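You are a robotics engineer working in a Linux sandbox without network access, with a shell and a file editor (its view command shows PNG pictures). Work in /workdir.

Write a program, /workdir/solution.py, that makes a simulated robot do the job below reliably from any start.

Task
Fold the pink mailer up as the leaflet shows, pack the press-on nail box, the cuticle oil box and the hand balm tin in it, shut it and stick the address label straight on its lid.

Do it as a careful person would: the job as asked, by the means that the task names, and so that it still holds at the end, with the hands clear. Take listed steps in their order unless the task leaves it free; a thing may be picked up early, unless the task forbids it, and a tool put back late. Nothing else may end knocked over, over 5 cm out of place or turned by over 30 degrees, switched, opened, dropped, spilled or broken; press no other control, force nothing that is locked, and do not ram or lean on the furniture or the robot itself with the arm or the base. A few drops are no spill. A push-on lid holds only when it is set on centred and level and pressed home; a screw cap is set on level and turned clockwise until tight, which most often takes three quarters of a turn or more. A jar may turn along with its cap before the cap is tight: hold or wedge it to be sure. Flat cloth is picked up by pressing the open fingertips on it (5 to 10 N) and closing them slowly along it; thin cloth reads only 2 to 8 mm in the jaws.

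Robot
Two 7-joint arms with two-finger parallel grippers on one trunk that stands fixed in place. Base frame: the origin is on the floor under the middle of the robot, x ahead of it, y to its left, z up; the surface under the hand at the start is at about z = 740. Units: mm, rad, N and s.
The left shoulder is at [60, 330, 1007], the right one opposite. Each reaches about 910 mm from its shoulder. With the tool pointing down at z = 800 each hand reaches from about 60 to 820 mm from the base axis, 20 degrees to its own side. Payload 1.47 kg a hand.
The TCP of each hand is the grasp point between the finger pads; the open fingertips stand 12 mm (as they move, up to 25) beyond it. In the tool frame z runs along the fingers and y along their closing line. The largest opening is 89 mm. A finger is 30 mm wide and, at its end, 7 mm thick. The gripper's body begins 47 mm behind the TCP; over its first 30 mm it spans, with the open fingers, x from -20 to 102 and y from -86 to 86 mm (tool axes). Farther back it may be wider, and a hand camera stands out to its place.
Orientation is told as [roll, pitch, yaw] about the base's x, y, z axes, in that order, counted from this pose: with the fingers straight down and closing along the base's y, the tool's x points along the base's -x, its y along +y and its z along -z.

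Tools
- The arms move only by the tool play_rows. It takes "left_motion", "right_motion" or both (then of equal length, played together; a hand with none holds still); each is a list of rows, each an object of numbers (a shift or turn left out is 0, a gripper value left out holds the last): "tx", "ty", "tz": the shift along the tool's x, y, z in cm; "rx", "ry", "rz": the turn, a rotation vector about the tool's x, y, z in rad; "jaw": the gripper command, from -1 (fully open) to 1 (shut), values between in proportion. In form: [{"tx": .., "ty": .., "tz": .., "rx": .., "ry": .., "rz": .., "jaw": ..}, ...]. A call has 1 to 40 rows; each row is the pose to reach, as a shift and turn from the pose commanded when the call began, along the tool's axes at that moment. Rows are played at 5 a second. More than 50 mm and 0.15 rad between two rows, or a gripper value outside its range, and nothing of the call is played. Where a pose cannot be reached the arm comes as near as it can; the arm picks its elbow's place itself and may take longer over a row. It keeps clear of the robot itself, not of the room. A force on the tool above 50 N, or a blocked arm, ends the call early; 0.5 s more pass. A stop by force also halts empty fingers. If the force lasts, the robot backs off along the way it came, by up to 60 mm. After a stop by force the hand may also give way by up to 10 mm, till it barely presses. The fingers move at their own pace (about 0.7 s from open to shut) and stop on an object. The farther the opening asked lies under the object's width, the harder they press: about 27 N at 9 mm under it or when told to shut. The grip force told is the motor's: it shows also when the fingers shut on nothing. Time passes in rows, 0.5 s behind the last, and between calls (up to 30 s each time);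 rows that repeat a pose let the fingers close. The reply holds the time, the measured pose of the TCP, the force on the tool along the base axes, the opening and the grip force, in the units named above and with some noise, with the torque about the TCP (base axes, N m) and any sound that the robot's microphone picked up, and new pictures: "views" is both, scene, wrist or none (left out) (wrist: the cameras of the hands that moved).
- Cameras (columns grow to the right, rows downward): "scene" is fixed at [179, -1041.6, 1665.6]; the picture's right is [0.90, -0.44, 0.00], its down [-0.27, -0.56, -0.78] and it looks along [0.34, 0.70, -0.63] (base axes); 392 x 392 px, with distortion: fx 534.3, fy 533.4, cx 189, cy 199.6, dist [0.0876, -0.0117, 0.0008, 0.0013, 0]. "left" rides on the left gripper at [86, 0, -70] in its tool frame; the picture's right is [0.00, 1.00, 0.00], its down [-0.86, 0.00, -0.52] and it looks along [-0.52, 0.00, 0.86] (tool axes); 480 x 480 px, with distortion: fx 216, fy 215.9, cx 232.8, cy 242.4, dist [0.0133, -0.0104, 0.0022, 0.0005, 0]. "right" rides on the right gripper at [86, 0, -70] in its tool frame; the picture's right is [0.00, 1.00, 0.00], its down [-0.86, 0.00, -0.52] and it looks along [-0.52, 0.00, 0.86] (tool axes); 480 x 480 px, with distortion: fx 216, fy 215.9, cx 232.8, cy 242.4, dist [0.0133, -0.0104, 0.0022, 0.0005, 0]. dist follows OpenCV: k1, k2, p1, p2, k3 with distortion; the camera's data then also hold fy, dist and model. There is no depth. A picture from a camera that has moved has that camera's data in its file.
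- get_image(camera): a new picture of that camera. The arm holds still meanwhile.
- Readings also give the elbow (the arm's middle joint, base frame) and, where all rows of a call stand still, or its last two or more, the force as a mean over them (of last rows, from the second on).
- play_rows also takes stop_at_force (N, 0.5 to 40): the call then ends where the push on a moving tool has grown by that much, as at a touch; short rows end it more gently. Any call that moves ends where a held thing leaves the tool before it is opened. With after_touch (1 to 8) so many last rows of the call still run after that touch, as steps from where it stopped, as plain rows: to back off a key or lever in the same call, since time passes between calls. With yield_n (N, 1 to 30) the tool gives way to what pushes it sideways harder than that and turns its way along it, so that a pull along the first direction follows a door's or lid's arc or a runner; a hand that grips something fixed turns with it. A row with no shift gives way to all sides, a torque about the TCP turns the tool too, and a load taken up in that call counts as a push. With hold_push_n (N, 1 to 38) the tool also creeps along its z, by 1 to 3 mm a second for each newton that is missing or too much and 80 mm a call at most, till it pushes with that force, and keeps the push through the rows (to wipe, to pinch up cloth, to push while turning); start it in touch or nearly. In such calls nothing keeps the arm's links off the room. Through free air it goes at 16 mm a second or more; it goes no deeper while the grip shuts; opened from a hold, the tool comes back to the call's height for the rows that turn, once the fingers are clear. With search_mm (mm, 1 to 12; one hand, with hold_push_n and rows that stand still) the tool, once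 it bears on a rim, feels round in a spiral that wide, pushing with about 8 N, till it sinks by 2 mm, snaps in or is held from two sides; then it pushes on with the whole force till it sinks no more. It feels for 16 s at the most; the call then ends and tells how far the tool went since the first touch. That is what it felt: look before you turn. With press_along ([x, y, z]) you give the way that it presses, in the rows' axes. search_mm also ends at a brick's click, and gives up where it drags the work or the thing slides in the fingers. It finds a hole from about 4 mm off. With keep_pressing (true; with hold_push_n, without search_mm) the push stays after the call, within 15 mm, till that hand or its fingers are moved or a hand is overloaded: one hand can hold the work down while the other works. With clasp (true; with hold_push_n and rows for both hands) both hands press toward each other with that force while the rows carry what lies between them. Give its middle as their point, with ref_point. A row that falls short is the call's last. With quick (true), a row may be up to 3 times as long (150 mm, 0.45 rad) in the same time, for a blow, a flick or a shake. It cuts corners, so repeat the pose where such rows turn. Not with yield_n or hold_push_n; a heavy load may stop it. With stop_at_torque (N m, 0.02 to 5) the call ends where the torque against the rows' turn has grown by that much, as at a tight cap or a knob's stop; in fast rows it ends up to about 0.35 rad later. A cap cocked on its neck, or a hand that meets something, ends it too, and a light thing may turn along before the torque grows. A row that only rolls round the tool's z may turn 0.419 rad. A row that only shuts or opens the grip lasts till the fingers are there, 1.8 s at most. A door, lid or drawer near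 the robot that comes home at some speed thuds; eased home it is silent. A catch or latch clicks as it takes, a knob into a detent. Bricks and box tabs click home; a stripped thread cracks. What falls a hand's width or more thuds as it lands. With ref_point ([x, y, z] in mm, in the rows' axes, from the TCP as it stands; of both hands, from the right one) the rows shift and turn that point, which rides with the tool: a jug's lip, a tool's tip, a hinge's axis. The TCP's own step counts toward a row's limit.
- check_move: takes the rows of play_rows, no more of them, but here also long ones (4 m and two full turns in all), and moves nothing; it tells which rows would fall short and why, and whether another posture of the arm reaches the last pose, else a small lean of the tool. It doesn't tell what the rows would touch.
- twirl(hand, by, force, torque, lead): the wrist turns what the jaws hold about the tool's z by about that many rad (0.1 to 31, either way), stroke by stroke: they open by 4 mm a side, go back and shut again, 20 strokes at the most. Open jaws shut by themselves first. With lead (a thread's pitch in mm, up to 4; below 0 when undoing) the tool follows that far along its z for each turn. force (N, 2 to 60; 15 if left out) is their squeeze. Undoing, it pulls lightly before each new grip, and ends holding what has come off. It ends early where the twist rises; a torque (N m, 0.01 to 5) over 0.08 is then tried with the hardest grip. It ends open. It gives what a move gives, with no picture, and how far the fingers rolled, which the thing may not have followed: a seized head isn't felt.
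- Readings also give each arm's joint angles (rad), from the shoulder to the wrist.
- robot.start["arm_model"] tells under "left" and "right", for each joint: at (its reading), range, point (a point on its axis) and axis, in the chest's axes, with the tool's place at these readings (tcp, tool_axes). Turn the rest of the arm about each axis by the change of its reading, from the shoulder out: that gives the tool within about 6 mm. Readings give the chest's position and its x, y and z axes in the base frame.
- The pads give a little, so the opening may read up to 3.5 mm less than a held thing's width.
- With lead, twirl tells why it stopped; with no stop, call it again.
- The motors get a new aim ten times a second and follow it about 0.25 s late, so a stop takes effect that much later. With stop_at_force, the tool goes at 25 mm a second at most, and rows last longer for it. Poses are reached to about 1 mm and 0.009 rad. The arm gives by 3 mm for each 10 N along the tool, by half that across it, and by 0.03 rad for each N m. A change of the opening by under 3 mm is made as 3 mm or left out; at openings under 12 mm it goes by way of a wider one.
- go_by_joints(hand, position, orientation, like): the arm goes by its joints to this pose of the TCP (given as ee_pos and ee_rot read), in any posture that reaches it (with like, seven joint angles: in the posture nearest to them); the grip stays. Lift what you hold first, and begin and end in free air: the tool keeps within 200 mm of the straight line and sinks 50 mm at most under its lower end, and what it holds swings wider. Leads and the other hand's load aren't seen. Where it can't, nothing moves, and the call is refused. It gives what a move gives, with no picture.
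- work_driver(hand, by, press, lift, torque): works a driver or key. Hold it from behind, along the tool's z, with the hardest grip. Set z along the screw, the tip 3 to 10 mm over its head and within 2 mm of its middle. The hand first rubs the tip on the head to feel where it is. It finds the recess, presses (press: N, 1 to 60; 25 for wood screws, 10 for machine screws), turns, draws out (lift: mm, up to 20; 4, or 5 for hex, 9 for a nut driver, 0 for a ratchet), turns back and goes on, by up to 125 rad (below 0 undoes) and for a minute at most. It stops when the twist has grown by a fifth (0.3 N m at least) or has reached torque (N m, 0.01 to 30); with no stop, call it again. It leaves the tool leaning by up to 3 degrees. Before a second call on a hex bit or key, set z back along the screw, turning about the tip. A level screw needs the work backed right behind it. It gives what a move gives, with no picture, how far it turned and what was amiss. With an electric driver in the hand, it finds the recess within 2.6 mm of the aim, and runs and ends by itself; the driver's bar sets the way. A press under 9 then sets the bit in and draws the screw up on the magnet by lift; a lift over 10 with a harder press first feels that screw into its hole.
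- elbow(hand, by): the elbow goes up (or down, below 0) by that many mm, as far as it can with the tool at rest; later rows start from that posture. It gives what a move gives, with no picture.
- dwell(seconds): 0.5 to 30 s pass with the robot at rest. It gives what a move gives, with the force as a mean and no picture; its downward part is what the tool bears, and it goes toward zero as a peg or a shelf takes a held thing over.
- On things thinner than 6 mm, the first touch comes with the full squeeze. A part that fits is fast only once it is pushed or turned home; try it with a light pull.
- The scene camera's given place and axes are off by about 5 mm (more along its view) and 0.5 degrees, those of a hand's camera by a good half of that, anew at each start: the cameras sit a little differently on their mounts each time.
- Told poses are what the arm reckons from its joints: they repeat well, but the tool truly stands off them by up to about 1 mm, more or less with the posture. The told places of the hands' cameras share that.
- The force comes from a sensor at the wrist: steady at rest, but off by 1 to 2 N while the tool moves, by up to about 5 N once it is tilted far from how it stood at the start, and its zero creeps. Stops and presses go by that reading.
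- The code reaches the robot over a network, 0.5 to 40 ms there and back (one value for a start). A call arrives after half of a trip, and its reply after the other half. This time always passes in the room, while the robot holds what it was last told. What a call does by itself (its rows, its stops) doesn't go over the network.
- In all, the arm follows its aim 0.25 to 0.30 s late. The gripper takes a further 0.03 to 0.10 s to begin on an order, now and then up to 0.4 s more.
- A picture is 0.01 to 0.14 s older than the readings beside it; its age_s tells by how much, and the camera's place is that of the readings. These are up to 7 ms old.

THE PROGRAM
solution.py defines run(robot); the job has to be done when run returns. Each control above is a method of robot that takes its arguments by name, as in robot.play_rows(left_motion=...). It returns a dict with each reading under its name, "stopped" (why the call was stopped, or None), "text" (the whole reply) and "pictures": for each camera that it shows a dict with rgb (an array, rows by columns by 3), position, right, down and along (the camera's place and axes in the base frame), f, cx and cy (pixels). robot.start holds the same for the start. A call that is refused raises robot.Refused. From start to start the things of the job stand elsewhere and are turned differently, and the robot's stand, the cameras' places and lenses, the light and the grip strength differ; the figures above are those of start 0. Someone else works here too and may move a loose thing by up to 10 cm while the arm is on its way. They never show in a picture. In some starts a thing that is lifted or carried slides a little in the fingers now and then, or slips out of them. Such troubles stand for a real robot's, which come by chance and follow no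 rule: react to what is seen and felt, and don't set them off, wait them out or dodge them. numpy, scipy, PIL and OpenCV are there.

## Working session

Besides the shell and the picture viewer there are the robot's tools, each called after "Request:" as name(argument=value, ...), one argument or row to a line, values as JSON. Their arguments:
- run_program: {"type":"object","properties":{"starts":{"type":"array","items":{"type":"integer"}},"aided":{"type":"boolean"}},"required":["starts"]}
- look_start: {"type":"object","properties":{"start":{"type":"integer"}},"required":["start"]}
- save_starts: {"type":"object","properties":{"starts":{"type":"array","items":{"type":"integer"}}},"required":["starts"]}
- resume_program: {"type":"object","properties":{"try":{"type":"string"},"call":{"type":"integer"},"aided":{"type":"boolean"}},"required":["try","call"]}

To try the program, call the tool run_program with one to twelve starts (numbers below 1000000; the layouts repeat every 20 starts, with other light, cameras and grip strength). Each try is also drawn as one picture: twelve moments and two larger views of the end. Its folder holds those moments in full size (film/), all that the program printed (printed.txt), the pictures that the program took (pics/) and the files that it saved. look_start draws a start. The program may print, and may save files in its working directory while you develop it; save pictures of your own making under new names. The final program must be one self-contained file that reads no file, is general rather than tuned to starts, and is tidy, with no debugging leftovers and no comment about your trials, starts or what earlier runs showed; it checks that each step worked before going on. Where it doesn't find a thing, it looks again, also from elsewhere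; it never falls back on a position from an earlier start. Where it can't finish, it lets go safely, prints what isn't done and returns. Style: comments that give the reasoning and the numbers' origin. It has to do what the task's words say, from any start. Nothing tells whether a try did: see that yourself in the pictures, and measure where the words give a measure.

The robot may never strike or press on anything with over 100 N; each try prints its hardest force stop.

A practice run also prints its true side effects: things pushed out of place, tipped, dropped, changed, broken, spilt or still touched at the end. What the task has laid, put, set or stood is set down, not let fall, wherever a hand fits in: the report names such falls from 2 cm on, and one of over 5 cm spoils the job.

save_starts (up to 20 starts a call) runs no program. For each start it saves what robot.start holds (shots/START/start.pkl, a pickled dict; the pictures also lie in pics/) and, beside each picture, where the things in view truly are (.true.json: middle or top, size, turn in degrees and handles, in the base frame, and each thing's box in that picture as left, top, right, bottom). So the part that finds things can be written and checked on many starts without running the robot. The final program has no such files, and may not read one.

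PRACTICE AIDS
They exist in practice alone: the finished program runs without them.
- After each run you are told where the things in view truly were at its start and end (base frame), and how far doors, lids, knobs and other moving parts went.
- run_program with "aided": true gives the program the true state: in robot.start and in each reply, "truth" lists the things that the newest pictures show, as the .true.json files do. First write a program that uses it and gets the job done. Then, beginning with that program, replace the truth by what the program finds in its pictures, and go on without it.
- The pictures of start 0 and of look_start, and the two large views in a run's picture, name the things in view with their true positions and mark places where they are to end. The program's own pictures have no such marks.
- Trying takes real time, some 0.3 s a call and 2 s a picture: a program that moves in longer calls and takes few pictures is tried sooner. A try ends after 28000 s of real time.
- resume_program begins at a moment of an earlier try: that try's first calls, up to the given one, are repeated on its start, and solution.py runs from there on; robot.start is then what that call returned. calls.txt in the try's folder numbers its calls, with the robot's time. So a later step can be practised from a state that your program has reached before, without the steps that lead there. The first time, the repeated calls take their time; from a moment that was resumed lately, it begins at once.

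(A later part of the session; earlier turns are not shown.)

View /workdir/v/a.png

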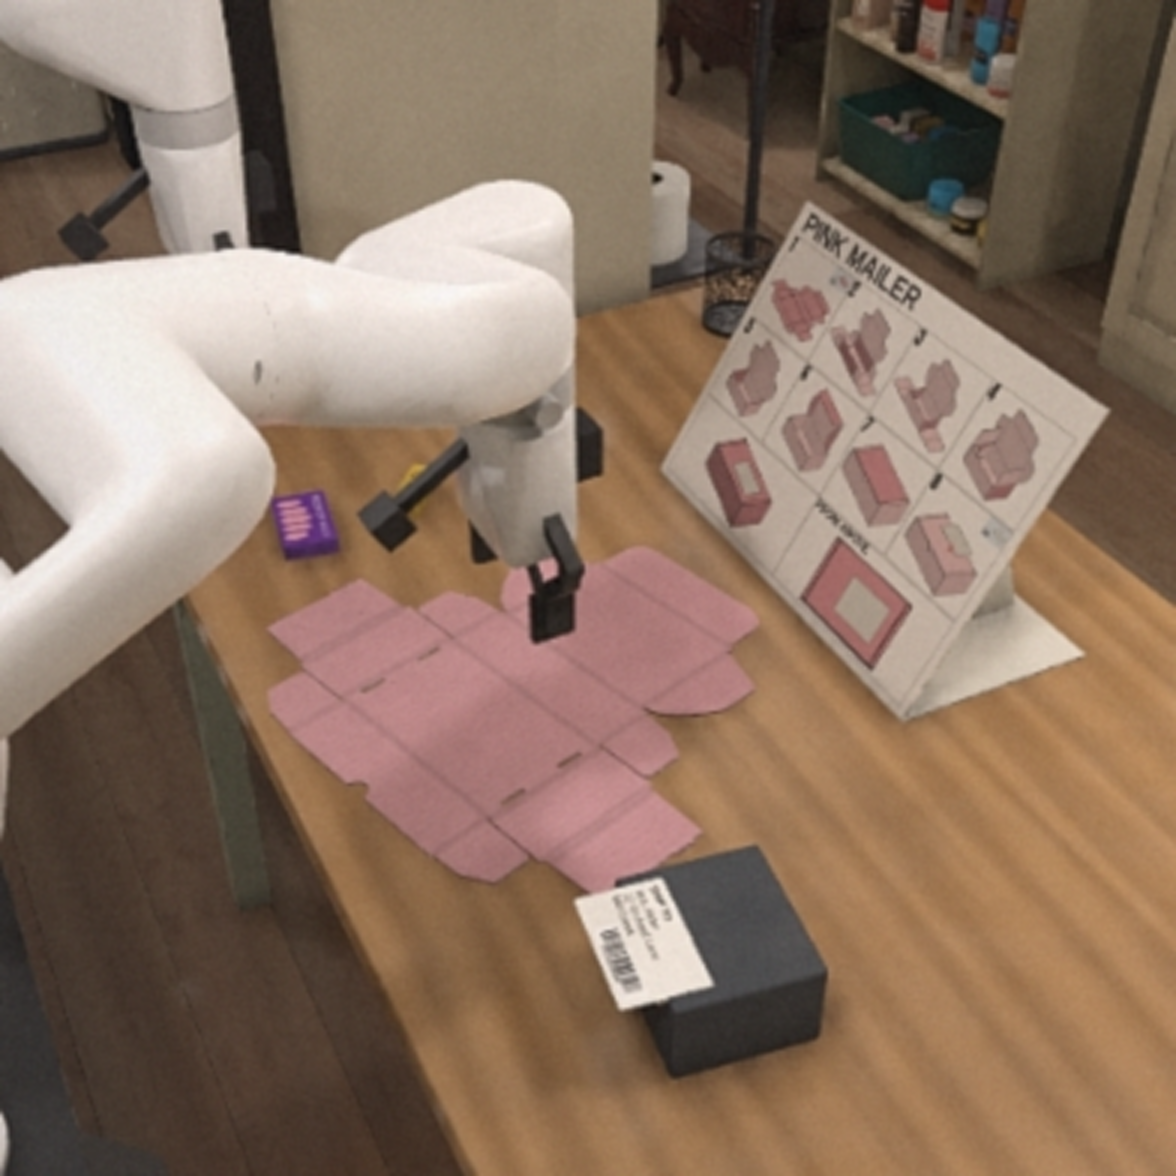

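View /workdir/v/b.png

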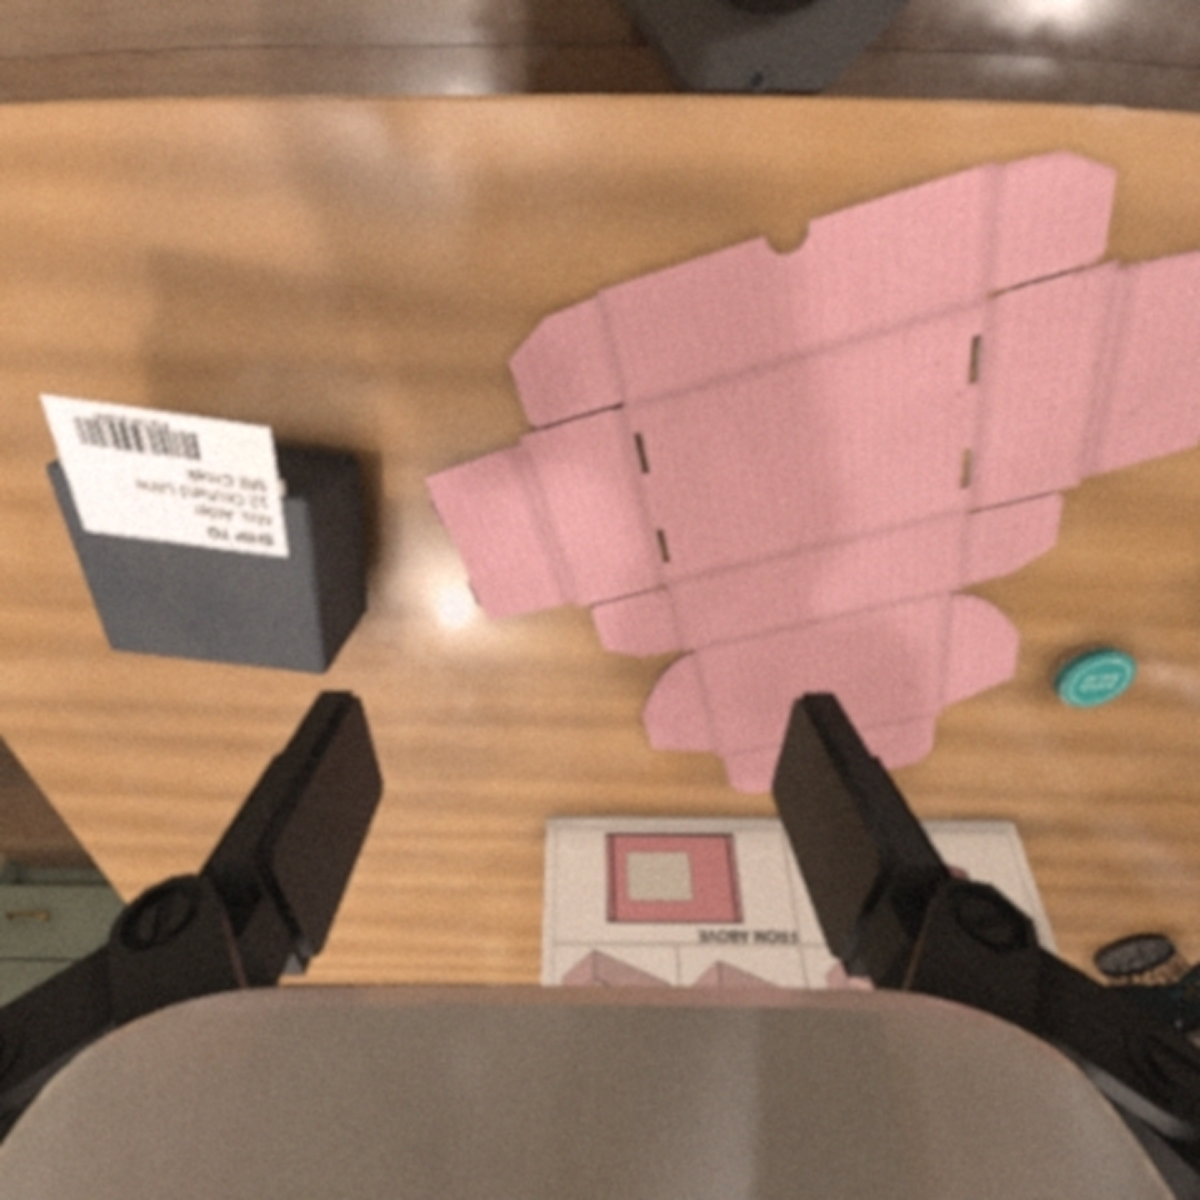

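View /workdir/v/c.png

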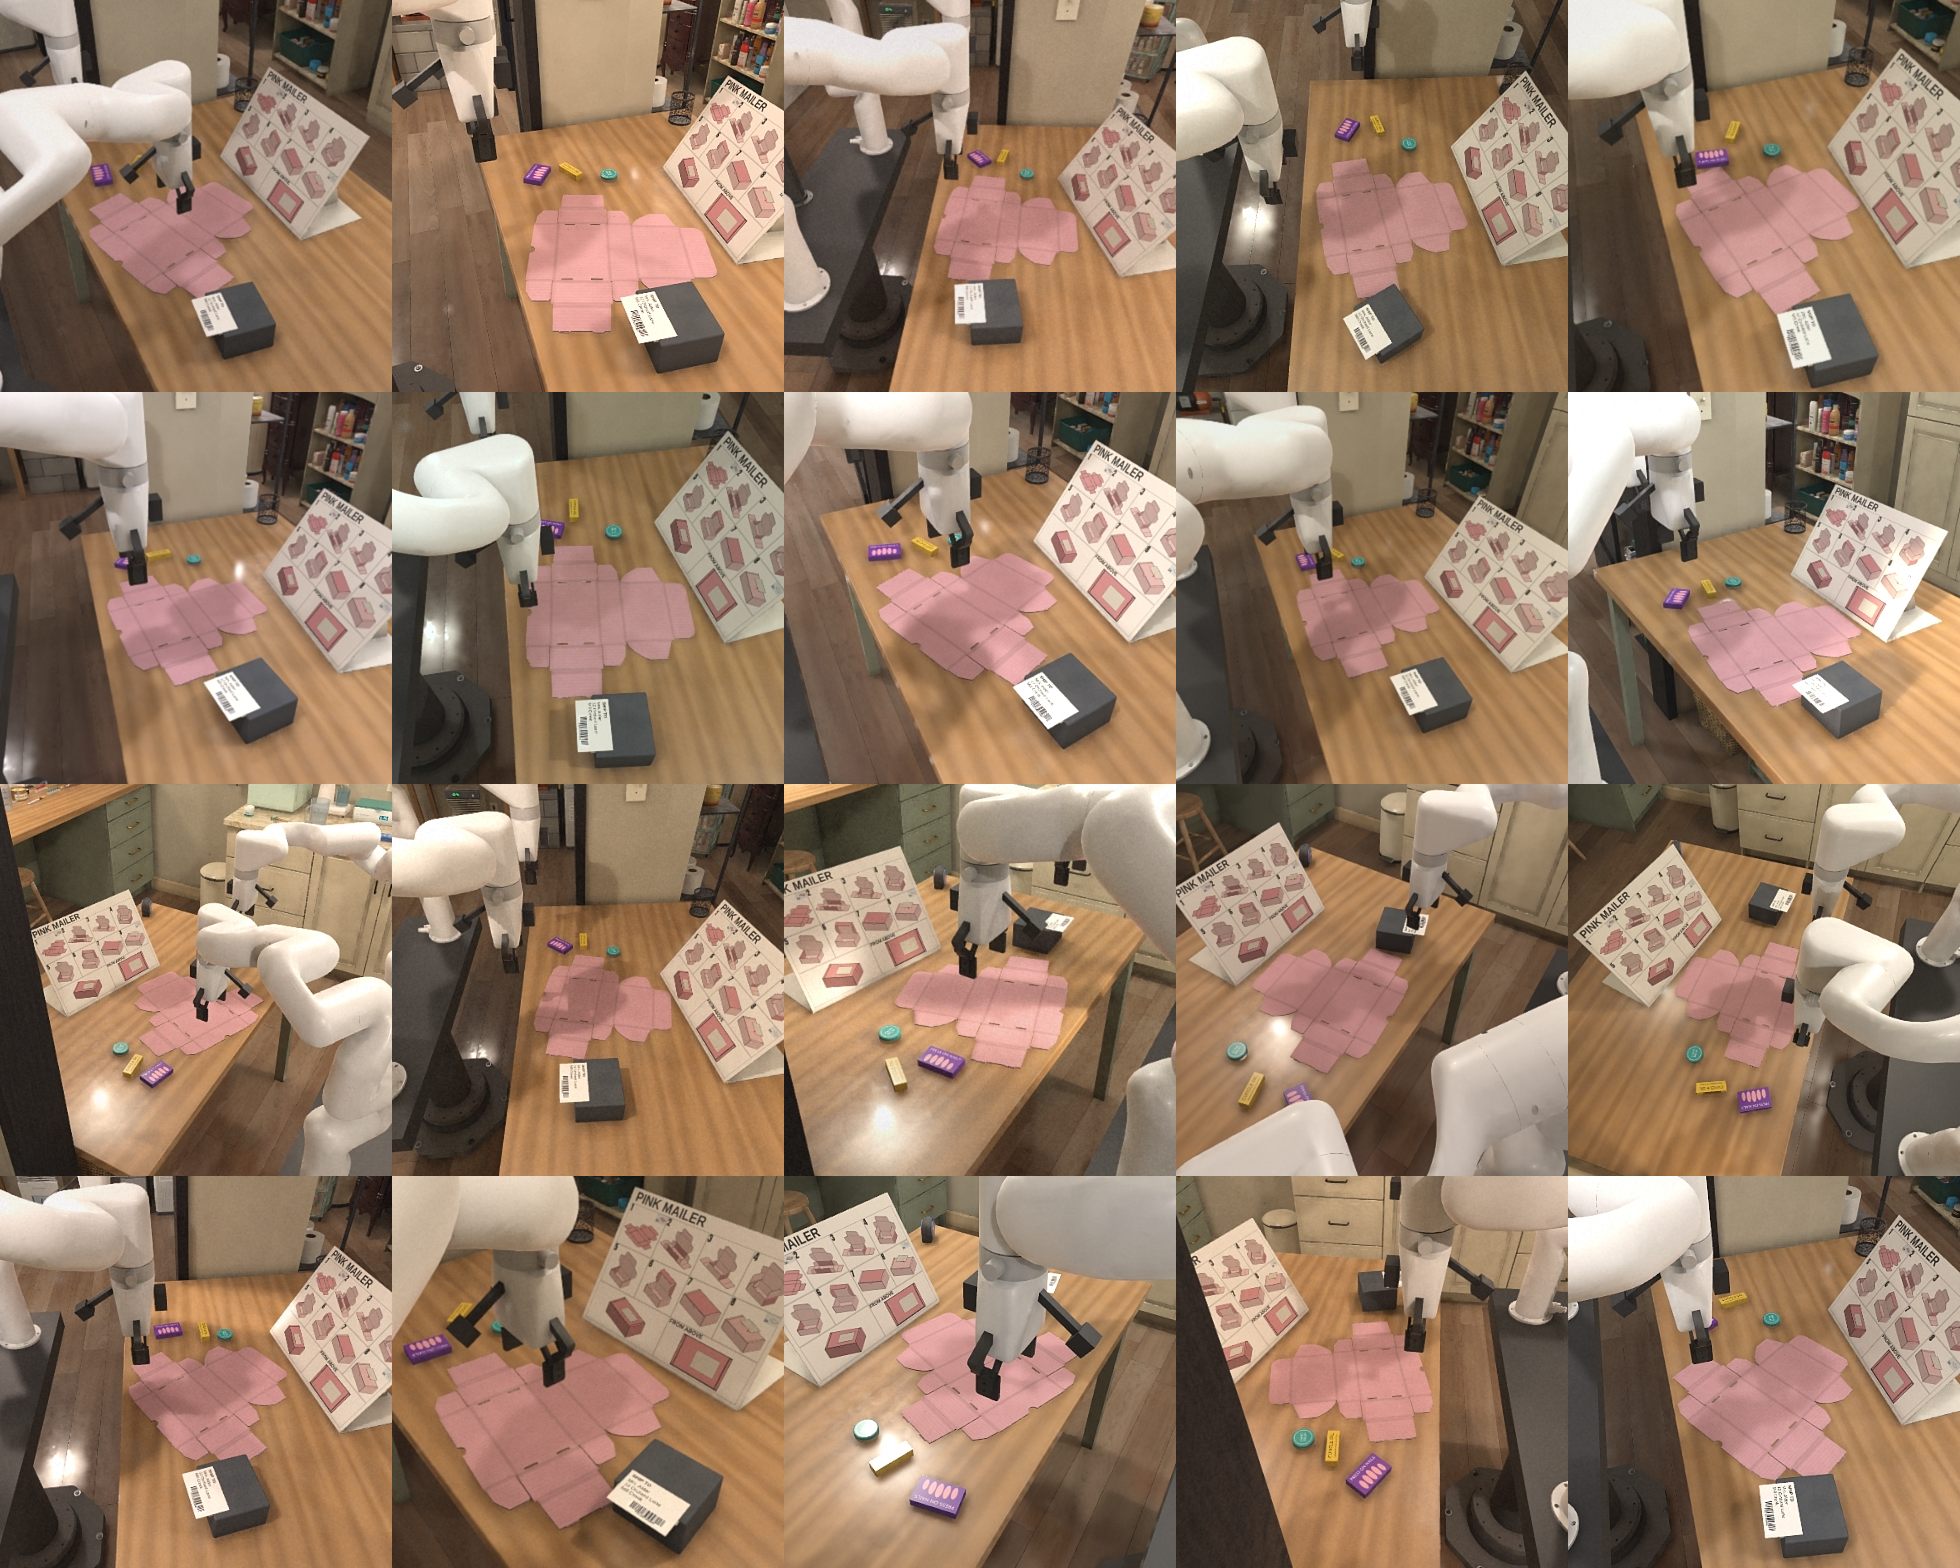

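```bash
cd /workdir; cat > truth.py <<'E'
import json
def things(i):
    d={}
    for c in ['scene','right','left']:
        t=json.load(open(f'/workdir/shots/{i}/pics/000_{c}.true.json'))
        for th in t['things']: d.setdefault(th['name'],th)
    return d
E
python3 - <<'E'
from truth import things
import pickle
names=set()
for i in range(20):
    d=things(i); names|=set(d)
    s=pickle.load(open(f'shots/{i}/start.pkl','rb'))
    def f(n):
        t=d.get(n)
        return 'None' if t is None else f"{[int(x) for x in t['centre']]} {t['size']} {t['yaw']:.0f}"
    print(i,'M',f('pink mailer'),'| N',f('press-on nail box'),'| O',f('cuticle oil box'),'| T',f('hand balm tin'))
    print('    L',f('address label'),'| F',f('label feeder'), s['left_ee_pos'], s['right_ee_pos'], s['chest position'], s['left_ee_rot'], s['right_ee_rot'])
print(sorted(names))
E
```

```text
0 M [543, -113, 741] [196.0, 118.0, 3.0] -74 | N [511, 213, 748] [85.0, 52.0, 17.0] -100 | O [623, 210, 750] [80.0, 26.0, 20.0] 48 | T [696, 126, 749] [50.0, 50.0, 18.0] -86
    L [532, -436, 815] [96.0, 64.0, 0.0] -99 | F [583, -443, 777] [120.0, 118.0, 75.0] -99 [443.8, 131.5, 1038.8] [536.8, -245.7, 987.2] [-0.1, 0.2, 1007.1] [0.0, 0.0, 0.0] [0.002, 0.0, -0.004]
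1 M [591, -167, 741] [196.0, 118.0, 3.0] -109 | N [573, 176, 748] [85.0, 52.0, 17.0] 54 | O [668, 158, 750] [80.0, 26.0, 20.0] -67 | T [765, 102, 749] [50.0, 50.0, 18.0] -95
    L [614, -435, 815] [96.0, 64.0, 0.0] -96 | F None [452.1, 98.7, 1009.5] [399.6, -233.1, 1083.3] [0.1, 0.1, 1007.0] [0.0, 0.0, 0.001] [0.0, 0.0, -0.002]
2 M [489, -63, 741] [196.0, 118.0, 3.0] -96 | N [468, 258, 748] [85.0, 52.0, 17.0] -52 | O [557, 268, 750] [80.0, 26.0, 20.0] -105 | T [640, 169, 749] [50.0, 50.0, 18.0] -104
    L [481, -393, 815] [96.0, 64.0, 0.0] -83 | F [531, -387, 777] [120.0, 118.0, 75.0] -83 [402.4, 228.3, 1060.5] [429.8, -171.0, 1034.8] [-0.0, -0.2, 1007.1] [0.0, 0.0, 0.0] [0.0, 0.002, 0.0]
3 M [553, 11, 741] [196.0, 118.0, 3.0] -81 | N [516, 360, 748] [85.0, 52.0, 17.0] -118 | O [615, 373, 750] [80.0, 26.0, 20.0] -75 | T [713, 284, 749] [50.0, 50.0, 18.0] -83
    L [553, -314, 815] [96.0, 64.0, 0.0] -61 | F None [551.9, 345.5, 1035.0] [382.4, -86.4, 1057.7] [-0.0, -0.0, 1007.0] [0.0, -0.002, -0.002] [0.0, 0.0, -0.002]
4 M [552, -115, 741] [196.0, 118.0, 3.0] -78 | N [544, 143, 748] [85.0, 52.0, 17.0] 173 | O [630, 234, 750] [80.0, 26.0, 20.0] -120 | T [706, 119, 749] [50.0, 50.0, 18.0] -99
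    L [558, -429, 815] [96.0, 64.0, 0.0] -95 | F None [428.9, 174.3, 1038.0] [430.5, -171.9, 1027.2] [-0.0, 0.0, 1007.0] [0.0, 0.0, 0.0] [0.002, -0.002, -0.002]
5 M [541, 91, 741] [196.0, 118.0, 3.0] -83 | N [512, 423, 748] [85.0, 52.0, 17.0] 52 | O [616, 423, 750] [80.0, 26.0, 20.0] 5 | T [719, 356, 749] [50.0, 50.0, 18.0] -84
    L [590, -250, 815] [96.0, 64.0, 0.0] -82 | F [641, -242, 777] [120.0, 118.0, 75.0] -82 [492.3, 440.7, 1072.7] [452.7, -94.5, 1036.0] [-0.1, -0.0, 1007.2] [0.0, 0.002, 0.0] [-0.007, -0.002, -0.005]
6 M [550, -32, 741] [196.0, 118.0, 3.0] -98 | N [516, 259, 748] [85.0, 52.0, 17.0] -20 | O [600, 323, 750] [80.0, 26.0, 20.0] -97 | T [698, 213, 749] [50.0, 50.0, 18.0] -101
    L [538, -340, 815] [96.0, 64.0, 0.0] -96 | F [589, -345, 777] [120.0, 118.0, 75.0] -96 [401.9, 228.9, 1056.7] [447.8, -116.6, 996.2] [0.1, 0.1, 1007.0] [0.0, 0.0, 0.002] [0.002, -0.002, 0.0]
7 M [506, 24, 741] [196.0, 118.0, 3.0] -70 | N [443, 340, 748] [85.0, 52.0, 17.0] -18 | O [549, 312, 750] [80.0, 26.0, 20.0] 112 | T [639, 301, 749] [50.0, 50.0, 18.0] -82
    L [531, -294, 815] [96.0, 64.0, 0.0] -85 | F [582, -290, 777] [120.0, 118.0, 75.0] -85 [385.8, 254.9, 1081.6] [455.9, -78.3, 1026.2] [0.1, 0.2, 1007.2] [0.0, -0.003, 0.0] [0.0, 0.0, 0.0]
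8 M [502, -87, 741] [196.0, 118.0, 3.0] -93 | N [469, 211, 748] [85.0, 52.0, 17.0] -91 | O [577, 215, 750] [80.0, 26.0, 20.0] -66 | T [638, 133, 749] [50.0, 50.0, 18.0] -90
    L [537, -437, 815] [96.0, 64.0, 0.0] -92 | F None [444.4, 128.7, 1046.8] [412.7, -209.5, 1038.0] [0.1, -0.2, 1007.0] [0.0, -0.002, -0.002] [0.002, -0.004, 0.004]
9 M [556, -98, 741] [196.0, 118.0, 3.0] -97 | N [508, 201, 748] [85.0, 52.0, 17.0] 47 | O [608, 197, 750] [80.0, 26.0, 20.0] -104 | T [686, 189, 749] [50.0, 50.0, 18.0] -95
    L [527, -396, 815] [96.0, 64.0, 0.0] -91 | F None [418.0, 198.5, 1055.1] [361.7, -149.0, 1081.2] [-0.0, 0.2, 1007.0] [0.0, 0.0, 0.0] [0.0, 0.0, 0.002]
10 M [592, -117, 741] [196.0, 118.0, 3.0] -112 | N [588, 176, 748] [85.0, 52.0, 17.0] -103 | O [664, 184, 750] [80.0, 26.0, 20.0] -82 | T [737, 145, 749] [50.0, 50.0, 18.0] -86
    L [656, -427, 815] [96.0, 64.0, 0.0] -103 | F [706, -438, 777] [120.0, 118.0, 75.0] -103 [448.5, 114.3, 1013.9] [570.2, -331.9, 1019.1] [-0.1, 0.0, 1006.9] [0.0, -0.001, 0.0] [0.0, 0.0, 0.0]
11 M [566, -60, 741] [196.0, 118.0, 3.0] -103 | N [506, 219, 748] [85.0, 52.0, 17.0] -41 | O [595, 239, 750] [80.0, 26.0, 20.0] -92 | T [702, 168, 749] [50.0, 50.0, 18.0] -77
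    L [538, -395, 815] [96.0, 64.0, 0.0] -90 | F [589, -395, 777] [120.0, 118.0, 75.0] -90 [439.0, 147.9, 1067.8] [415.4, -203.7, 1038.6] [0.0, 0.1, 1007.0] [0.0, 0.0, 0.0] [0.0, 0.0, -0.002]
12 M [487, -73, 741] [196.0, 118.0, 3.0] -73 | N [515, 199, 748] [85.0, 52.0, 17.0] -177 | O [571, 279, 750] [80.0, 26.0, 20.0] -37 | T [663, 185, 749] [50.0, 50.0, 18.0] -95
    L [524, -391, 815] [96.0, 64.0, 0.0] -86 | F None [415.8, 203.8, 1036.4] [424.9, -184.0, 1054.8] [0.1, -0.1, 1007.0] [0.0, 0.0, 0.0] [0.0, -0.002, -0.002]
13 M [567, 63, 741] [196.0, 118.0, 3.0] -85 | N [496, 374, 748] [85.0, 52.0, 17.0] 151 | O [612, 409, 750] [80.0, 26.0, 20.0] -74 | T [716, 350, 749] [50.0, 50.0, 18.0] -83
    L [544, -252, 815] [96.0, 64.0, 0.0] -71 | F [592, -236, 777] [120.0, 118.0, 75.0] -71 [274.2, 668.3, 1048.9] [454.5, -87.7, 1005.5] [0.1, 0.0, 1007.0] [0.0, 0.0, 0.0] [0.0, 0.0, 0.0]
14 M [558, 16, 741] [196.0, 118.0, 3.0] -91 | N [493, 326, 748] [85.0, 52.0, 17.0] 27 | O [615, 331, 750] [80.0, 26.0, 20.0] 22 | T [695, 258, 749] [50.0, 50.0, 18.0] -82
    L [601, -344, 815] [96.0, 64.0, 0.0] -95 | F None [415.5, 204.2, 1047.1] [450.5, -106.3, 1024.2] [0.3, -0.1, 1007.0] [0.0, 0.0, 0.0] [-0.002, 0.0, 0.002]
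15 M [562, -9, 741] [196.0, 118.0, 3.0] -59 | N [519, 304, 748] [85.0, 52.0, 17.0] 7 | O [632, 285, 750] [80.0, 26.0, 20.0] -88 | T [695, 259, 749] [50.0, 50.0, 18.0] -85
    L [556, -308, 815] [96.0, 64.0, 0.0] -80 | F [606, -299, 777] [120.0, 118.0, 75.0] -80 [375.7, 269.8, 1085.4] [453.6, -91.5, 1016.9] [0.0, 0.1, 1006.9] [0.0, -0.002, 0.0] [0.0, 0.0, 0.0]
16 M [496, 41, 741] [196.0, 118.0, 3.0] -95 | N [462, 344, 748] [85.0, 52.0, 17.0] 173 | O [575, 414, 750] [80.0, 26.0, 20.0] -143 | T [626, 315, 749] [50.0, 50.0, 18.0] -91
    L [517, -253, 815] [96.0, 64.0, 0.0] -77 | F [567, -242, 777] [120.0, 118.0, 75.0] -77 [497.1, 406.1, 997.6] [456.7, -71.4, 984.6] [-0.1, 0.1, 1007.0] [0.0, 0.0, 0.0] [0.0, 0.002, 0.0]
17 M [560, 21, 741] [196.0, 118.0, 3.0] -110 | N [499, 339, 748] [85.0, 52.0, 17.0] 12 | O [620, 318, 750] [80.0, 26.0, 20.0] -110 | T [706, 291, 749] [50.0, 50.0, 18.0] -79
    L [602, -306, 815] [96.0, 64.0, 0.0] -78 | F [651, -295, 777] [120.0, 118.0, 75.0] -78 [408.1, 283.7, 1053.2] [437.7, -149.9, 1036.8] [-0.1, 0.0, 1007.0] [0.0, 0.0, -0.002] [0.0, 0.001, 0.0]
18 M [488, 1, 741] [196.0, 118.0, 3.0] -76 | N [475, 316, 748] [85.0, 52.0, 17.0] -123 | O [562, 261, 750] [80.0, 26.0, 20.0] -83 | T [631, 247, 749] [50.0, 50.0, 18.0] -81
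    L [484, -355, 815] [96.0, 64.0, 0.0] -74 | F [533, -341, 777] [120.0, 118.0, 75.0] -74 [409.9, 215.1, 1058.8] [436.8, -153.7, 1050.2] [-0.1, -0.1, 1007.0] [-0.002, -0.002, 0.002] [-0.002, -0.002, 0.0]
19 M [507, -167, 741] [196.0, 118.0, 3.0] -57 | N [451, 178, 748] [85.0, 52.0, 17.0] 115 | O [555, 234, 750] [80.0, 26.0, 20.0] 9 | T [639, 122, 749] [50.0, 50.0, 18.0] -96
    L [482, -438, 815] [96.0, 64.0, 0.0] -100 | F [533, -446, 777] [120.0, 118.0, 75.0] -100 [381.3, 569.2, 1062.6] [395.6, -240.0, 1080.8] [0.1, 0.1, 1007.0] [0.0, 0.0, 0.0] [0.0, 0.0, 0.0]
['address label', 'cuticle oil box', 'hand balm tin', 'label feeder', 'pink mailer', 'pink mailer back wall', 'pink mailer front wall', 'pink mailer inside', 'pink mailer left back ear', 'pink mailer left front ear', 'pink mailer left inner wall', 'pink mailer left outer wall', 'pink mailer left wall top', 'pink mailer right back ear', 'pink mailer right front ear', 'pink mailer right inner wall', 'pink mailer right lid wing', 'pink mailer right outer wall', 'pink mailer right wall top', 'press-on nail box']
```

```bash
cd /workdir; python3 - <<'E'
from truth import things
import numpy as np
# parts in the mailer's frame: u along width (yaw), v toward the lid
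import collections
acc=collections.defaultdict(list)
for i in range(20):
    d=things(i)
    m=d['pink mailer']; c=np.array(m['centre'][:2])
    # better yaw from pivots
    a=np.radians(m['yaw']); u=np.array([np.cos(a),np.sin(a)]); v=np.array([-u[1],u[0]])
    for n,t in d.items():
        if n.startswith('pink mailer ') and 'pivot' in t:
            f=lambda p:[float((np.array(p[:2])-c)@u),float((np.array(p[:2])-c)@v)]
            acc[n].append(f(t['centre'])+f(t['pivot'])+(f(t['handles'][0]) if 'handles' in t else [0,0])+t['shut_open']+[float(np.array(t['axis'][:2])@u),float(np.array(t['axis'][:2])@v)])
        if n=='pink mailer inside':
            print(i,t)
for n,v in acc.items():
    v=np.array(v); print(n,len(v),np.round(v.mean(0),1),np.round(v.std(0)[:4],1))
E
```

```text
0 {'name': 'pink mailer inside', 'top': [546.0, -112.0, 743.0], 'size': [152.0, 91.0], 'yaw': -74.0}
1 {'name': 'pink mailer inside', 'top': [595.0, -168.0, 743.0], 'size': [152.0, 91.0], 'yaw': -109.0}
2 {'name': 'pink mailer inside', 'top': [493.0, -63.0, 743.0], 'size': [152.0, 91.0], 'yaw': -96.0}
3 {'name': 'pink mailer inside', 'top': [557.0, 11.0, 743.0], 'size': [152.0, 91.0], 'yaw': -81.0}
4 {'name': 'pink mailer inside', 'top': [555.0, -114.0, 743.0], 'size': [152.0, 91.0], 'yaw': -78.0}
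5 {'name': 'pink mailer inside', 'top': [545.0, 91.0, 743.0], 'size': [152.0, 91.0], 'yaw': -83.0}
6 {'name': 'pink mailer inside', 'top': [554.0, -33.0, 743.0], 'size': [152.0, 91.0], 'yaw': -98.0}
7 {'name': 'pink mailer inside', 'top': [510.0, 26.0, 743.0], 'size': [152.0, 91.0], 'yaw': -70.0}
8 {'name': 'pink mailer inside', 'top': [506.0, -87.0, 743.0], 'size': [152.0, 91.0], 'yaw': -93.0}
9 {'name': 'pink mailer inside', 'top': [560.0, -98.0, 743.0], 'size': [152.0, 91.0], 'yaw': -97.0}
10 {'name': 'pink mailer inside', 'top': [596.0, -118.0, 743.0], 'size': [152.0, 91.0], 'yaw': -112.0}
11 {'name': 'pink mailer inside', 'top': [570.0, -61.0, 743.0], 'size': [152.0, 91.0], 'yaw': -103.0}
12 {'name': 'pink mailer inside', 'top': [490.0, -72.0, 743.0], 'size': [152.0, 91.0], 'yaw': -73.0}
13 {'name': 'pink mailer inside', 'top': [571.0, 63.0, 743.0], 'size': [152.0, 91.0], 'yaw': -85.0}
14 {'name': 'pink mailer inside', 'top': [562.0, 16.0, 743.0], 'size': [152.0, 91.0], 'yaw': -91.0}
15 {'name': 'pink mailer inside', 'top': [565.0, -7.0, 743.0], 'size': [152.0, 91.0], 'yaw': -59.0}
16 {'name': 'pink mailer inside', 'top': [500.0, 40.0, 743.0], 'size': [152.0, 91.0], 'yaw': -95.0}
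17 {'name': 'pink mailer inside', 'top': [563.0, 20.0, 743.0], 'size': [152.0, 91.0], 'yaw': -110.0}
18 {'name': 'pink mailer inside', 'top': [492.0, 2.0, 743.0], 'size': [152.0, 91.0], 'yaw': -76.0}
19 {'name': 'pink mailer inside', 'top': [510.0, -165.0, 743.0], 'size': [152.0, 91.0], 'yaw': -57.0}
pink mailer right outer wall 20 [ 1.28e+02  1.00e-01  9.82e+01 -1.00e-01  0.00e+00  0.00e+00  9.00e+01
  0.00e+00  0.00e+00 -1.00e+00] [0.6 0.8 0.4 0.6]
pink mailer right front ear 20 [121.1 -87.2  94.9 -89.3 141.9 -83.3  90.    0.    0.   -1. ] [0.8 0.7 0.7 0.5]
pink mailer right wall top 20 [ 1.607e+02  0.000e+00  1.573e+02  1.000e-01  0.000e+00  0.000e+00
  9.000e+01  0.000e+00  0.000e+00 -1.000e+00] [0.4 0.8 0.4 0.8]
pink mailer right inner wall 20 [ 1.931e+02 -0.000e+00  1.640e+02 -1.000e-01  2.144e+02  2.000e-01
  9.000e+01  0.000e+00  0.000e+00 -1.000e+00] [0.4 1.  0.5 1. ]
pink mailer right back ear 12 [121.   87.2  94.7  89.2 141.7  83.2  90.    0.    0.   -1. ] [0.6 0.7 0.5 0.8]
pink mailer front wall 20 [  0.1 -88.3   0.1 -59.1   0.    0.   90.    0.   -1.   -0. ] [0.7 0.4 0.5 0.4]
pink mailer back wall 12 [-0.1 88.5 -0.2 58.7  0.   0.  90.   0.   1.   0. ] [0.6 0.4 0.6 0.3]
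pink mailer left inner wall 14 [-1.933e+02 -1.000e-01 -1.642e+02 -3.000e-01 -2.146e+02 -3.000e-01
  9.000e+01  0.000e+00 -0.000e+00  1.000e+00] [0.5 1.2 0.3 1.2]
pink mailer left wall top 13 [-160.9   -0.2 -157.5   -0.3    0.     0.    90.     0.    -0.     1. ] [0.4 1.1 0.5 1.1]
pink mailer left front ear 17 [-121.2  -87.6  -94.8  -89.6 -141.9  -83.7   90.     0.    -0.     1. ] [0.7 0.8 0.8 0.6]
pink mailer left outer wall 12 [-128.    -0.3  -98.3   -0.3    0.     0.    90.     0.    -0.     1. ] [0.5 0.9 0.4 0.7]
pink mailer left back ear 4 [-121.    87.6  -94.7   89.2 -141.9   83.5   90.     0.     0.     1. ] [0.2 1.1 0.5 1. ]
pink mailer right lid wing 3 [109.  176.2  87.5 173.3 129.3 188.4  90.    0.   -0.   -1. ] [0.8 0.6 0.7 0.7]
```

```bash
cd /workdir; cat > cam.py <<'E'
import numpy as np, cv2, json, pickle
def K(c): return np.array([[c['f'],0,c['cx']],[0,c.get('fy',c['f']),c['cy']],[0,0,1.0]])
def Rc(c): return np.array([c['right'],c['down'],c['along']],float)
def rays(c,px):
    px=np.asarray(px,float).reshape(-1,1,2)
    n=cv2.undistortPoints(px,K(c),np.array(c['dist'],float)).reshape(-1,2)
    return np.c_[n,np.ones(len(n))]@Rc(c)
def onplane(c,px,z):
    d=rays(c,px); p=np.array(c['position'],float)
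    return p+d*((z-p[2])/d[:,2])[:,None]
def proj(c,P):
    q=(np.asarray(P,float).reshape(-1,3)-np.array(c['position']))@Rc(c).T
    x=q[:,0]/q[:,2]; y=q[:,1]/q[:,2]; k1,k2,p1,p2,k3=c['dist']
    r2=x*x+y*y; g=1+k1*r2+k2*r2*r2+k3*r2**3
    xd=x*g+2*p1*x*y+p2*(r2+2*x*x); yd=y*g+p1*(r2+2*y*y)+2*p2*x*y
    return np.c_[c['f']*xd+c['cx'],c.get('fy',c['f'])*yd+c['cy']]
def load(path):
    c=json.load(open(path.replace('.png','.json'))); c['rgb']=cv2.imread(path)[:,:,::-1].copy(); return c
def start(i): return pickle.load(open(f'/workdir/shots/{i}/start.pkl','rb'))
def tri(cs,pxs):
    A=np.zeros((3,3)); b=np.zeros(3)
    for c,px in zip(cs,pxs):
        d=rays(c,px)[0]; d/=np.linalg.norm(d); M=np.eye(3)-np.outer(d,d); A+=M; b+=M@np.array(c['position'])
    return np.linalg.solve(A,b)
def ortho(c,o,u,v,w,h,s):
    # picture of the plane o+a*u+b*v, a in [-w/2,w/2] to the right, b up
    a,b=np.meshgrid((np.arange(int(w*s))+.5)/s-w/2, h/2-(np.arange(int(h*s))+.5)/s)
    P=np.array(o)+a[...,None]*np.array(u)+b[...,None]*np.array(v)
    q=proj(c,P.reshape(-1,3)).reshape(a.shape+(2,)).astype(np.float32)
    return cv2.remap(np.ascontiguousarray(c['rgb'][:,:,::-1]),q[...,0],q[...,1],cv2.INTER_CUBIC)
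E
python3 - <<'E'
from cam import *
s=start(0); P=s['pictures']
print(onplane(P['right'],[(219,327),(406,330)],740))
print(onplane(P['scene'],[(663/3,468/3),(903/3,718/3),(1083/3,655/3)],740))
print('table edge',onplane(P['right'],[(10,40),(240,37),(470,42)],740))
for px in [(807/3,203/3),(1108/3,410/3)]:
    for z in (900,950,1000,1050): print(z,onplane(P['scene'],[px],z))
E
```

```text
[[ 864.50376457 -278.53709108  740.        ]
 [ 874.40069685  142.49711467  740.        ]]
[[ 865.44176367  147.75487542  740.        ]
 [ 866.97727775 -270.42381834  740.        ]
 [1055.18385001 -270.84459885  740.        ]]
table edge [[ 378.38472448 -493.08185115  740.        ]
 [ 380.85446022 -237.96134911  740.        ]
 [ 381.62148395   18.32140034  740.        ]]
900 [[1134.1624172   326.83552636  900.        ]]
950 [[1071.78242653  237.4653901   950.        ]]
1000 [[1009.40243585  148.09525385 1000.        ]]
1050 [[ 947.02244518   58.72511759 1050.        ]]
900 [[1142.38259075 -150.30083571  900.        ]]
950 [[1079.46575488 -208.51002878  950.        ]]
1000 [[1016.54891902 -266.71922185 1000.        ]]
1050 [[ 953.63208315 -324.92841492 1050.        ]]
```

```bash
cd /workdir; cat > lib0.py <<'E'
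import numpy as np, cv2, json, pickle
from scipy.spatial.transform import Rotation as Rot
np.set_printoptions(precision=1, suppress=True, linewidth=160)
R0 = np.diag([-1.0, 1.0, -1.0])
def rot(axis, deg):
    a = np.array(axis, float); return Rot.from_rotvec(a / np.linalg.norm(a) * np.radians(deg)).as_matrix()
def rpy2R(r): return Rot.from_euler('xyz', r).as_matrix() @ R0
def R2rpy(R): return Rot.from_matrix(R @ R0.T).as_euler('xyz')
def jaw_of(w): return float(np.clip(1 - 2 * w / 89.0, -1, 1))
class Bot:
    def __init__(s, robot):
        s.r = robot; s.last = robot.start
        s.cmd = {h: s.meas(h) for h in ('left', 'right')}
    def meas(s, h): return np.array(s.last[h + '_ee_pos'], float), rpy2R(s.last[h + '_ee_rot'])
    def force(s, h): return np.array(s.last[h + '_force'], float)
    def play(s, paths, **kw):
        """paths: hand -> list of (p, R, width or None), one per row"""
        n = len(next(iter(paths.values())))
        for i in range(0, n, 40):
            args = {}
            for h, path in paths.items():
                p0, Q0 = s.cmd[h]; rows = []
                for p, Q, w in path[i:i + 40]:
                    t = Q0.T @ (p - p0) / 10; rv = Rot.from_matrix(Q0.T @ Q).as_rotvec()
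                    row = dict(zip(('tx', 'ty', 'tz', 'rx', 'ry', 'rz'), map(float, np.r_[t, rv])))
                    if w is not None: row['jaw'] = jaw_of(w)
                    rows.append(row)
                args[h + '_motion'] = rows
            k = dict(kw)
            if i + 40 < n: k.pop('views', None)
            s.last = s.r.play_rows(**args, **k)
            for h, path in paths.items():
                s.cmd[h] = s.meas(h) if s.last['stopped'] else path[i:i + 40][-1][:2]
            if s.last['stopped']: break
        return s.last
    def go(s, left=None, right=None, step=40, turn=0.13, n=1, **kw):
        goals = {h: g for h, g in (('left', left), ('right', right)) if g is not None}
        for h, g in goals.items():
            p0, Q0 = s.cmd[h]
            Q = Q0 if g[1] is None else g[1]
            n = max(n, int(np.ceil(np.linalg.norm(np.array(g[0]) - p0) / step)), int(np.ceil(Rot.from_matrix(Q0.T @ Q).magnitude() / turn)))
        paths = {}
        for h, g in goals.items():
            p0, Q0 = s.cmd[h]; Q = Q0 if g[1] is None else g[1]
            rv = Rot.from_matrix(Q0.T @ Q).as_rotvec()
            w = g[2] if len(g) > 2 else None
            paths[h] = [(p0 + (np.array(g[0], float) - p0) * (i + 1) / n, Q0 @ Rot.from_rotvec(rv * (i + 1) / n).as_matrix(), w) for i in range(n)]
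        return s.play(paths, **kw)
    def rep(s, tag=''):
        for h in ('left', 'right'):
            p, Q = s.meas(h); pc, Qc = s.cmd[h]
            print(tag, h, 't=%.1f' % s.last['time'], 'p', p, 'err', p - pc, 'rerr', np.degrees(Rot.from_matrix(Q @ Qc.T).as_rotvec()), 'F', s.force(h), 'w', s.last[h + '_grip_width'], 'q', np.degrees(s.last[h + '_joint angles']).round(0), s.last['stopped'])
E
cat > m_survey.py <<'E'
def run(robot):
    b = Bot(robot)
    print(robot.start.keys())
    for t in robot.start['truth']: print(t)
    Y=(0,1,0); Z=(0,0,1); X=(1,0,0)
    b.go(left=([400,450,1050],R0)); b.rep()
    # leaflet: camera looks along its normal
    n=np.array([-0.866,0,0.5]); up=np.array([0.5,0,0.866]); o=np.array([866,-61,740.])
    Q=rot(Y,-29)@R0
    for (yy,uu,d) in [(-105,200,200),(105,200,200),(105,70,200),(-105,70,200)]:
        c=o+np.array([0,yy,0])+up*(uu+60)+n*d
        p=c-Q@np.array([86,0,-70])
        r=b.go(right=(p,Q),views='wrist'); b.rep()
    print(r['text'])
    b.go(right=([560,-110,950],R0),views='wrist'); b.rep()
    b.go(right=([640,-110,880],R0),views='wrist'); b.rep()
    b.go(right=([760,-70,880],R0),views='wrist'); b.rep()
    b.go(right=([600,-240,880],R0),views='wrist'); b.rep()
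    b.go(right=([560,-436,930],R0),views='wrist'); b.rep()
    b.go(right=([400,-436,930],R0)); b.rep()
    b.go(right=([420,-436,860],rot(Y,-45)@R0),views='wrist'); b.rep()
    b.go(right=([420,-436,800],rot(Y,-70)@R0),views='both'); b.rep()
E
cat lib0.py m_survey.py > solution.py
```

```text
(no output)
```

Request:
run_program(
  starts=[0],
  aided=true,
)

```text
start 0: the program ran to its end; ended at 24 s after 13 calls; force stops 0; side effects: none; picture: runs/002_start0/film.png
truly, at the start (base frame, mm): pink mailer middle [543.0, -113.0, 741.0], turned -74.0 degrees; press-on nail box middle [511.0, 213.0, 748.0], turned -100.0 degrees; pink mailer inside top [546.0, -112.0, 743.0], turned -74.0 degrees; cuticle oil box middle [623.0, 210.0, 750.0], turned 48.0 degrees; hand balm tin middle [696.0, 126.0, 749.0], turned -86.0 degrees; address label middle [532.0, -436.0, 815.0], turned -99.0 degrees; pink mailer right outer wall middle [579.0, -236.0, 741.0], turned to -0.0 degrees (shut 90.0, open 0.0); pink mailer right front ear middle [493.0, -254.0, 741.0], turned to -0.0 degrees (shut 90.0, open 0.0); pink mailer right wall top middle [588.0, -267.0, 741.0], turned to 0.0 degrees (shut 90.0, open 0.0); pink mailer right inner wall middle [597.0, -298.0, 741.0], turned to 0.0 degrees (shut 90.0, open 0.0); pink mailer right back ear middle [660.0, -205.0, 741.0], turned to 0.0 degrees (shut 90.0, open 0.0); pink mailer front wall middle [458.0, -138.0, 741.0], turned to 0.0 degrees (shut 90.0, open 0.0); label feeder middle [583.0, -443.0, 777.0], turned -99.0 degrees; pink mailer back wall middle [628.0, -88.0, 741.0], turned to -0.0 degrees (shut 90.0, open 0.0); pink mailer left inner wall middle [488.0, 72.0, 741.0], turned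 to 0.0 degrees (shut 90.0, open 0.0); pink mailer left wall top middle [497.0, 41.0, 741.0], turned to 0.0 degrees (shut 90.0, open 0.0)
truly, at the end (base frame, mm): pink mailer middle [543.0, -113.0, 741.0], turned -74.0 degrees; press-on nail box middle [511.0, 213.0, 748.0], turned -100.0 degrees; pink mailer inside top [546.0, -112.0, 743.0], turned -74.0 degrees; cuticle oil box middle [623.0, 210.0, 750.0], turned 48.0 degrees; hand balm tin middle [696.0, 126.0, 749.0], turned -86.0 degrees; address label middle [532.0, -436.0, 815.0], turned -99.0 degrees; label feeder middle [583.0, -443.0, 777.0], turned -99.0 degrees
truly, parts that move: pink mailer right outer wall turns from 90 (shut) to 0 (open) degrees: -0 at the start, -0 to -0 on the way, -0 at the end; pink mailer right front ear turns from 90 (shut) to 0 (open) degrees: -0 at the start, -0 to -0 on the way, -0 at the end; pink mailer right wall top turns from 90 (shut) to 0 (open) degrees: 0 at the start, 0 to 0 on the way, 0 at the end; pink mailer right inner wall turns from 90 (shut) to 0 (open) degrees: 0 at the start, 0 to 0 on the way, 0 at the end; pink mailer right back ear turns from 90 (shut) to 0 (open) degrees: 0 at the start, 0 to 0 on the way, 0 at the end; pink mailer front wall turns from 90 (shut) to 0 (open) degrees: 0 at the start, 0 to 0 on the way, 0 at the end; pink mailer back wall turns from 90 (shut) to 0 (open) degrees: -0 at the start, -0 to -0 on the way, -0 at the end; pink mailer left inner wall turns from 90 (shut) to 0 (open) degrees: 0 at the start, 0 to 0 on the way, 0 at the end
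1049.6] err [-0.4  0.  -0.4] rerr [0. 0. 0.] F [-0.2  0.   0.2] w 88.8 q [  45.  -39.  -47.  124.  -28.   85. -173.] None
 right t=12.2 p [ 425.8 -331.1  985.7] err [-134.2 -221.1   35.7] rerr [ 0.1  7.9 -0. ] F [-0.1 -0.2  0.5] w 88.8 q [-108.   33.  120.  126.  -26.   82. -156.] None
 left t=13.5 p [ 399.5  450.1 1049.6] err [-0.5  0.1 -0.4] rerr [0. 0. 0.] F [-0.1  0.1  0.2] w 88.8 q [  45.  -39.  -47.  124.  -28.   85. -173.] None
 right t=13.5 p [ 494.9 -330.8  904.5] err [-145.1 -220.8   24.5] rerr [ 0.1  8.5 -0. ] F [ 0.  -0.3  0. ] w 88.8 q [ -78.   27.   85.  120.  -28.   69. -158.] None
 left t=15.6 p [ 399.6  450.  1049.7] err [-0.4  0.  -0.3] rerr [0. 0. 0.] F [ 0.   0.  -0.2] w 88.8 q [  45.  -39.  -47.  124.  -28.   85. -173.] None
 right t=15.6 p [ 613.7 -291.9  886.8] err [-146.3 -221.9    6.8] rerr [ 0.1  8.4 -0. ] F [ 0.3 -0.1  0. ] w 88.8 q [ -41.   44.   61.   91.  -36.   78. -153.] None
 left t=18.1 p [ 399.6  450.1 1049.8] err [-0.4  0.1 -0.2] rerr [0. 0. 0.] F [ 0.  -0.2  0. ] w 88.8 q [  45.  -39.  -47.  124.  -28.   85. -173.] None
 right t=18.1 p [ 456.2 -460.6  910.4] err [-143.8 -220.6   30.4] rerr [ 0.2  8.6 -0. ] F [ 0.3 -0.1 -0.1] w 88.8 q [-101.   37.   95.  123.  -38.   76. -167.] None
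 left t=19.8 p [ 399.7  450.1 1049.7] err [-0.3  0.1 -0.3] rerr [0. 0. 0.] F [0.  0.1 0. ] w 88.8 q [  45.  -39.  -47.  124.  -28.   85. -173.] None
 right t=19.8 p [ 423.6 -656.9  964.9] err [-136.4 -220.9   34.9] rerr [0.3 8.2 0.1] F [ 0.3 -0.1  0.2] w 88.8 q [-100.   76.  111.   99.  -71.  116. -175.] None
 left t=21.3 p [ 399.8  450.  1049.8] err [-0.2  0.  -0.2] rerr [0. 0. 0.] F [ 0.2  0.  -0.1] w 88.8 q [  45.  -39.  -47.  124.  -28.   85. -173.] None
 right t=21.3 p [ 265.  -656.7  988.5] err [-135.  -220.7   58.5] rerr [-0.1  8.2  0.1] F [ 0.  -0.3  0.1] w 88.8 q [-118.   93.  129.  118.  -71.  134. -175.] None
 left t=23.2 p [ 399.9  450.2 1049.7] err [-0.1  0.2 -0.3] rerr [0. 0. 0.] F [ 0.3 -0.2 -0.3] w 88.8 q [  45.  -39.  -47.  124.  -28.   85. -173.] None
 right t=23.2 p [ 267.9 -656.4  965. ] err [-152.1 -220.4  105. ] rerr [ 0.2 38.6 -0.2] F [ 0.4 -0.3  0.1] w 88.8 q [-112.  118.  143.  127.  -84.  141. -175.] None
 left t=24.0 p [ 399.8  450.2 1049.7] err [-0.2  0.2 -0.3] rerr [0. 0. 0.] F [ 0.2  0.  -0.1] w 88.8 q [  45.  -39.  -47.  124.  -28.   85. -173.] None
 right t=24.0 p [ 268.  -656.3  964.9] err [-152.  -220.3  164.9] rerr [ 0.2 63.6 -0.1] F [ 0.4 -0.2  0.1] w 88.8 q [-112.  118.  143.  127.  -84.  141. -175.] None
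```

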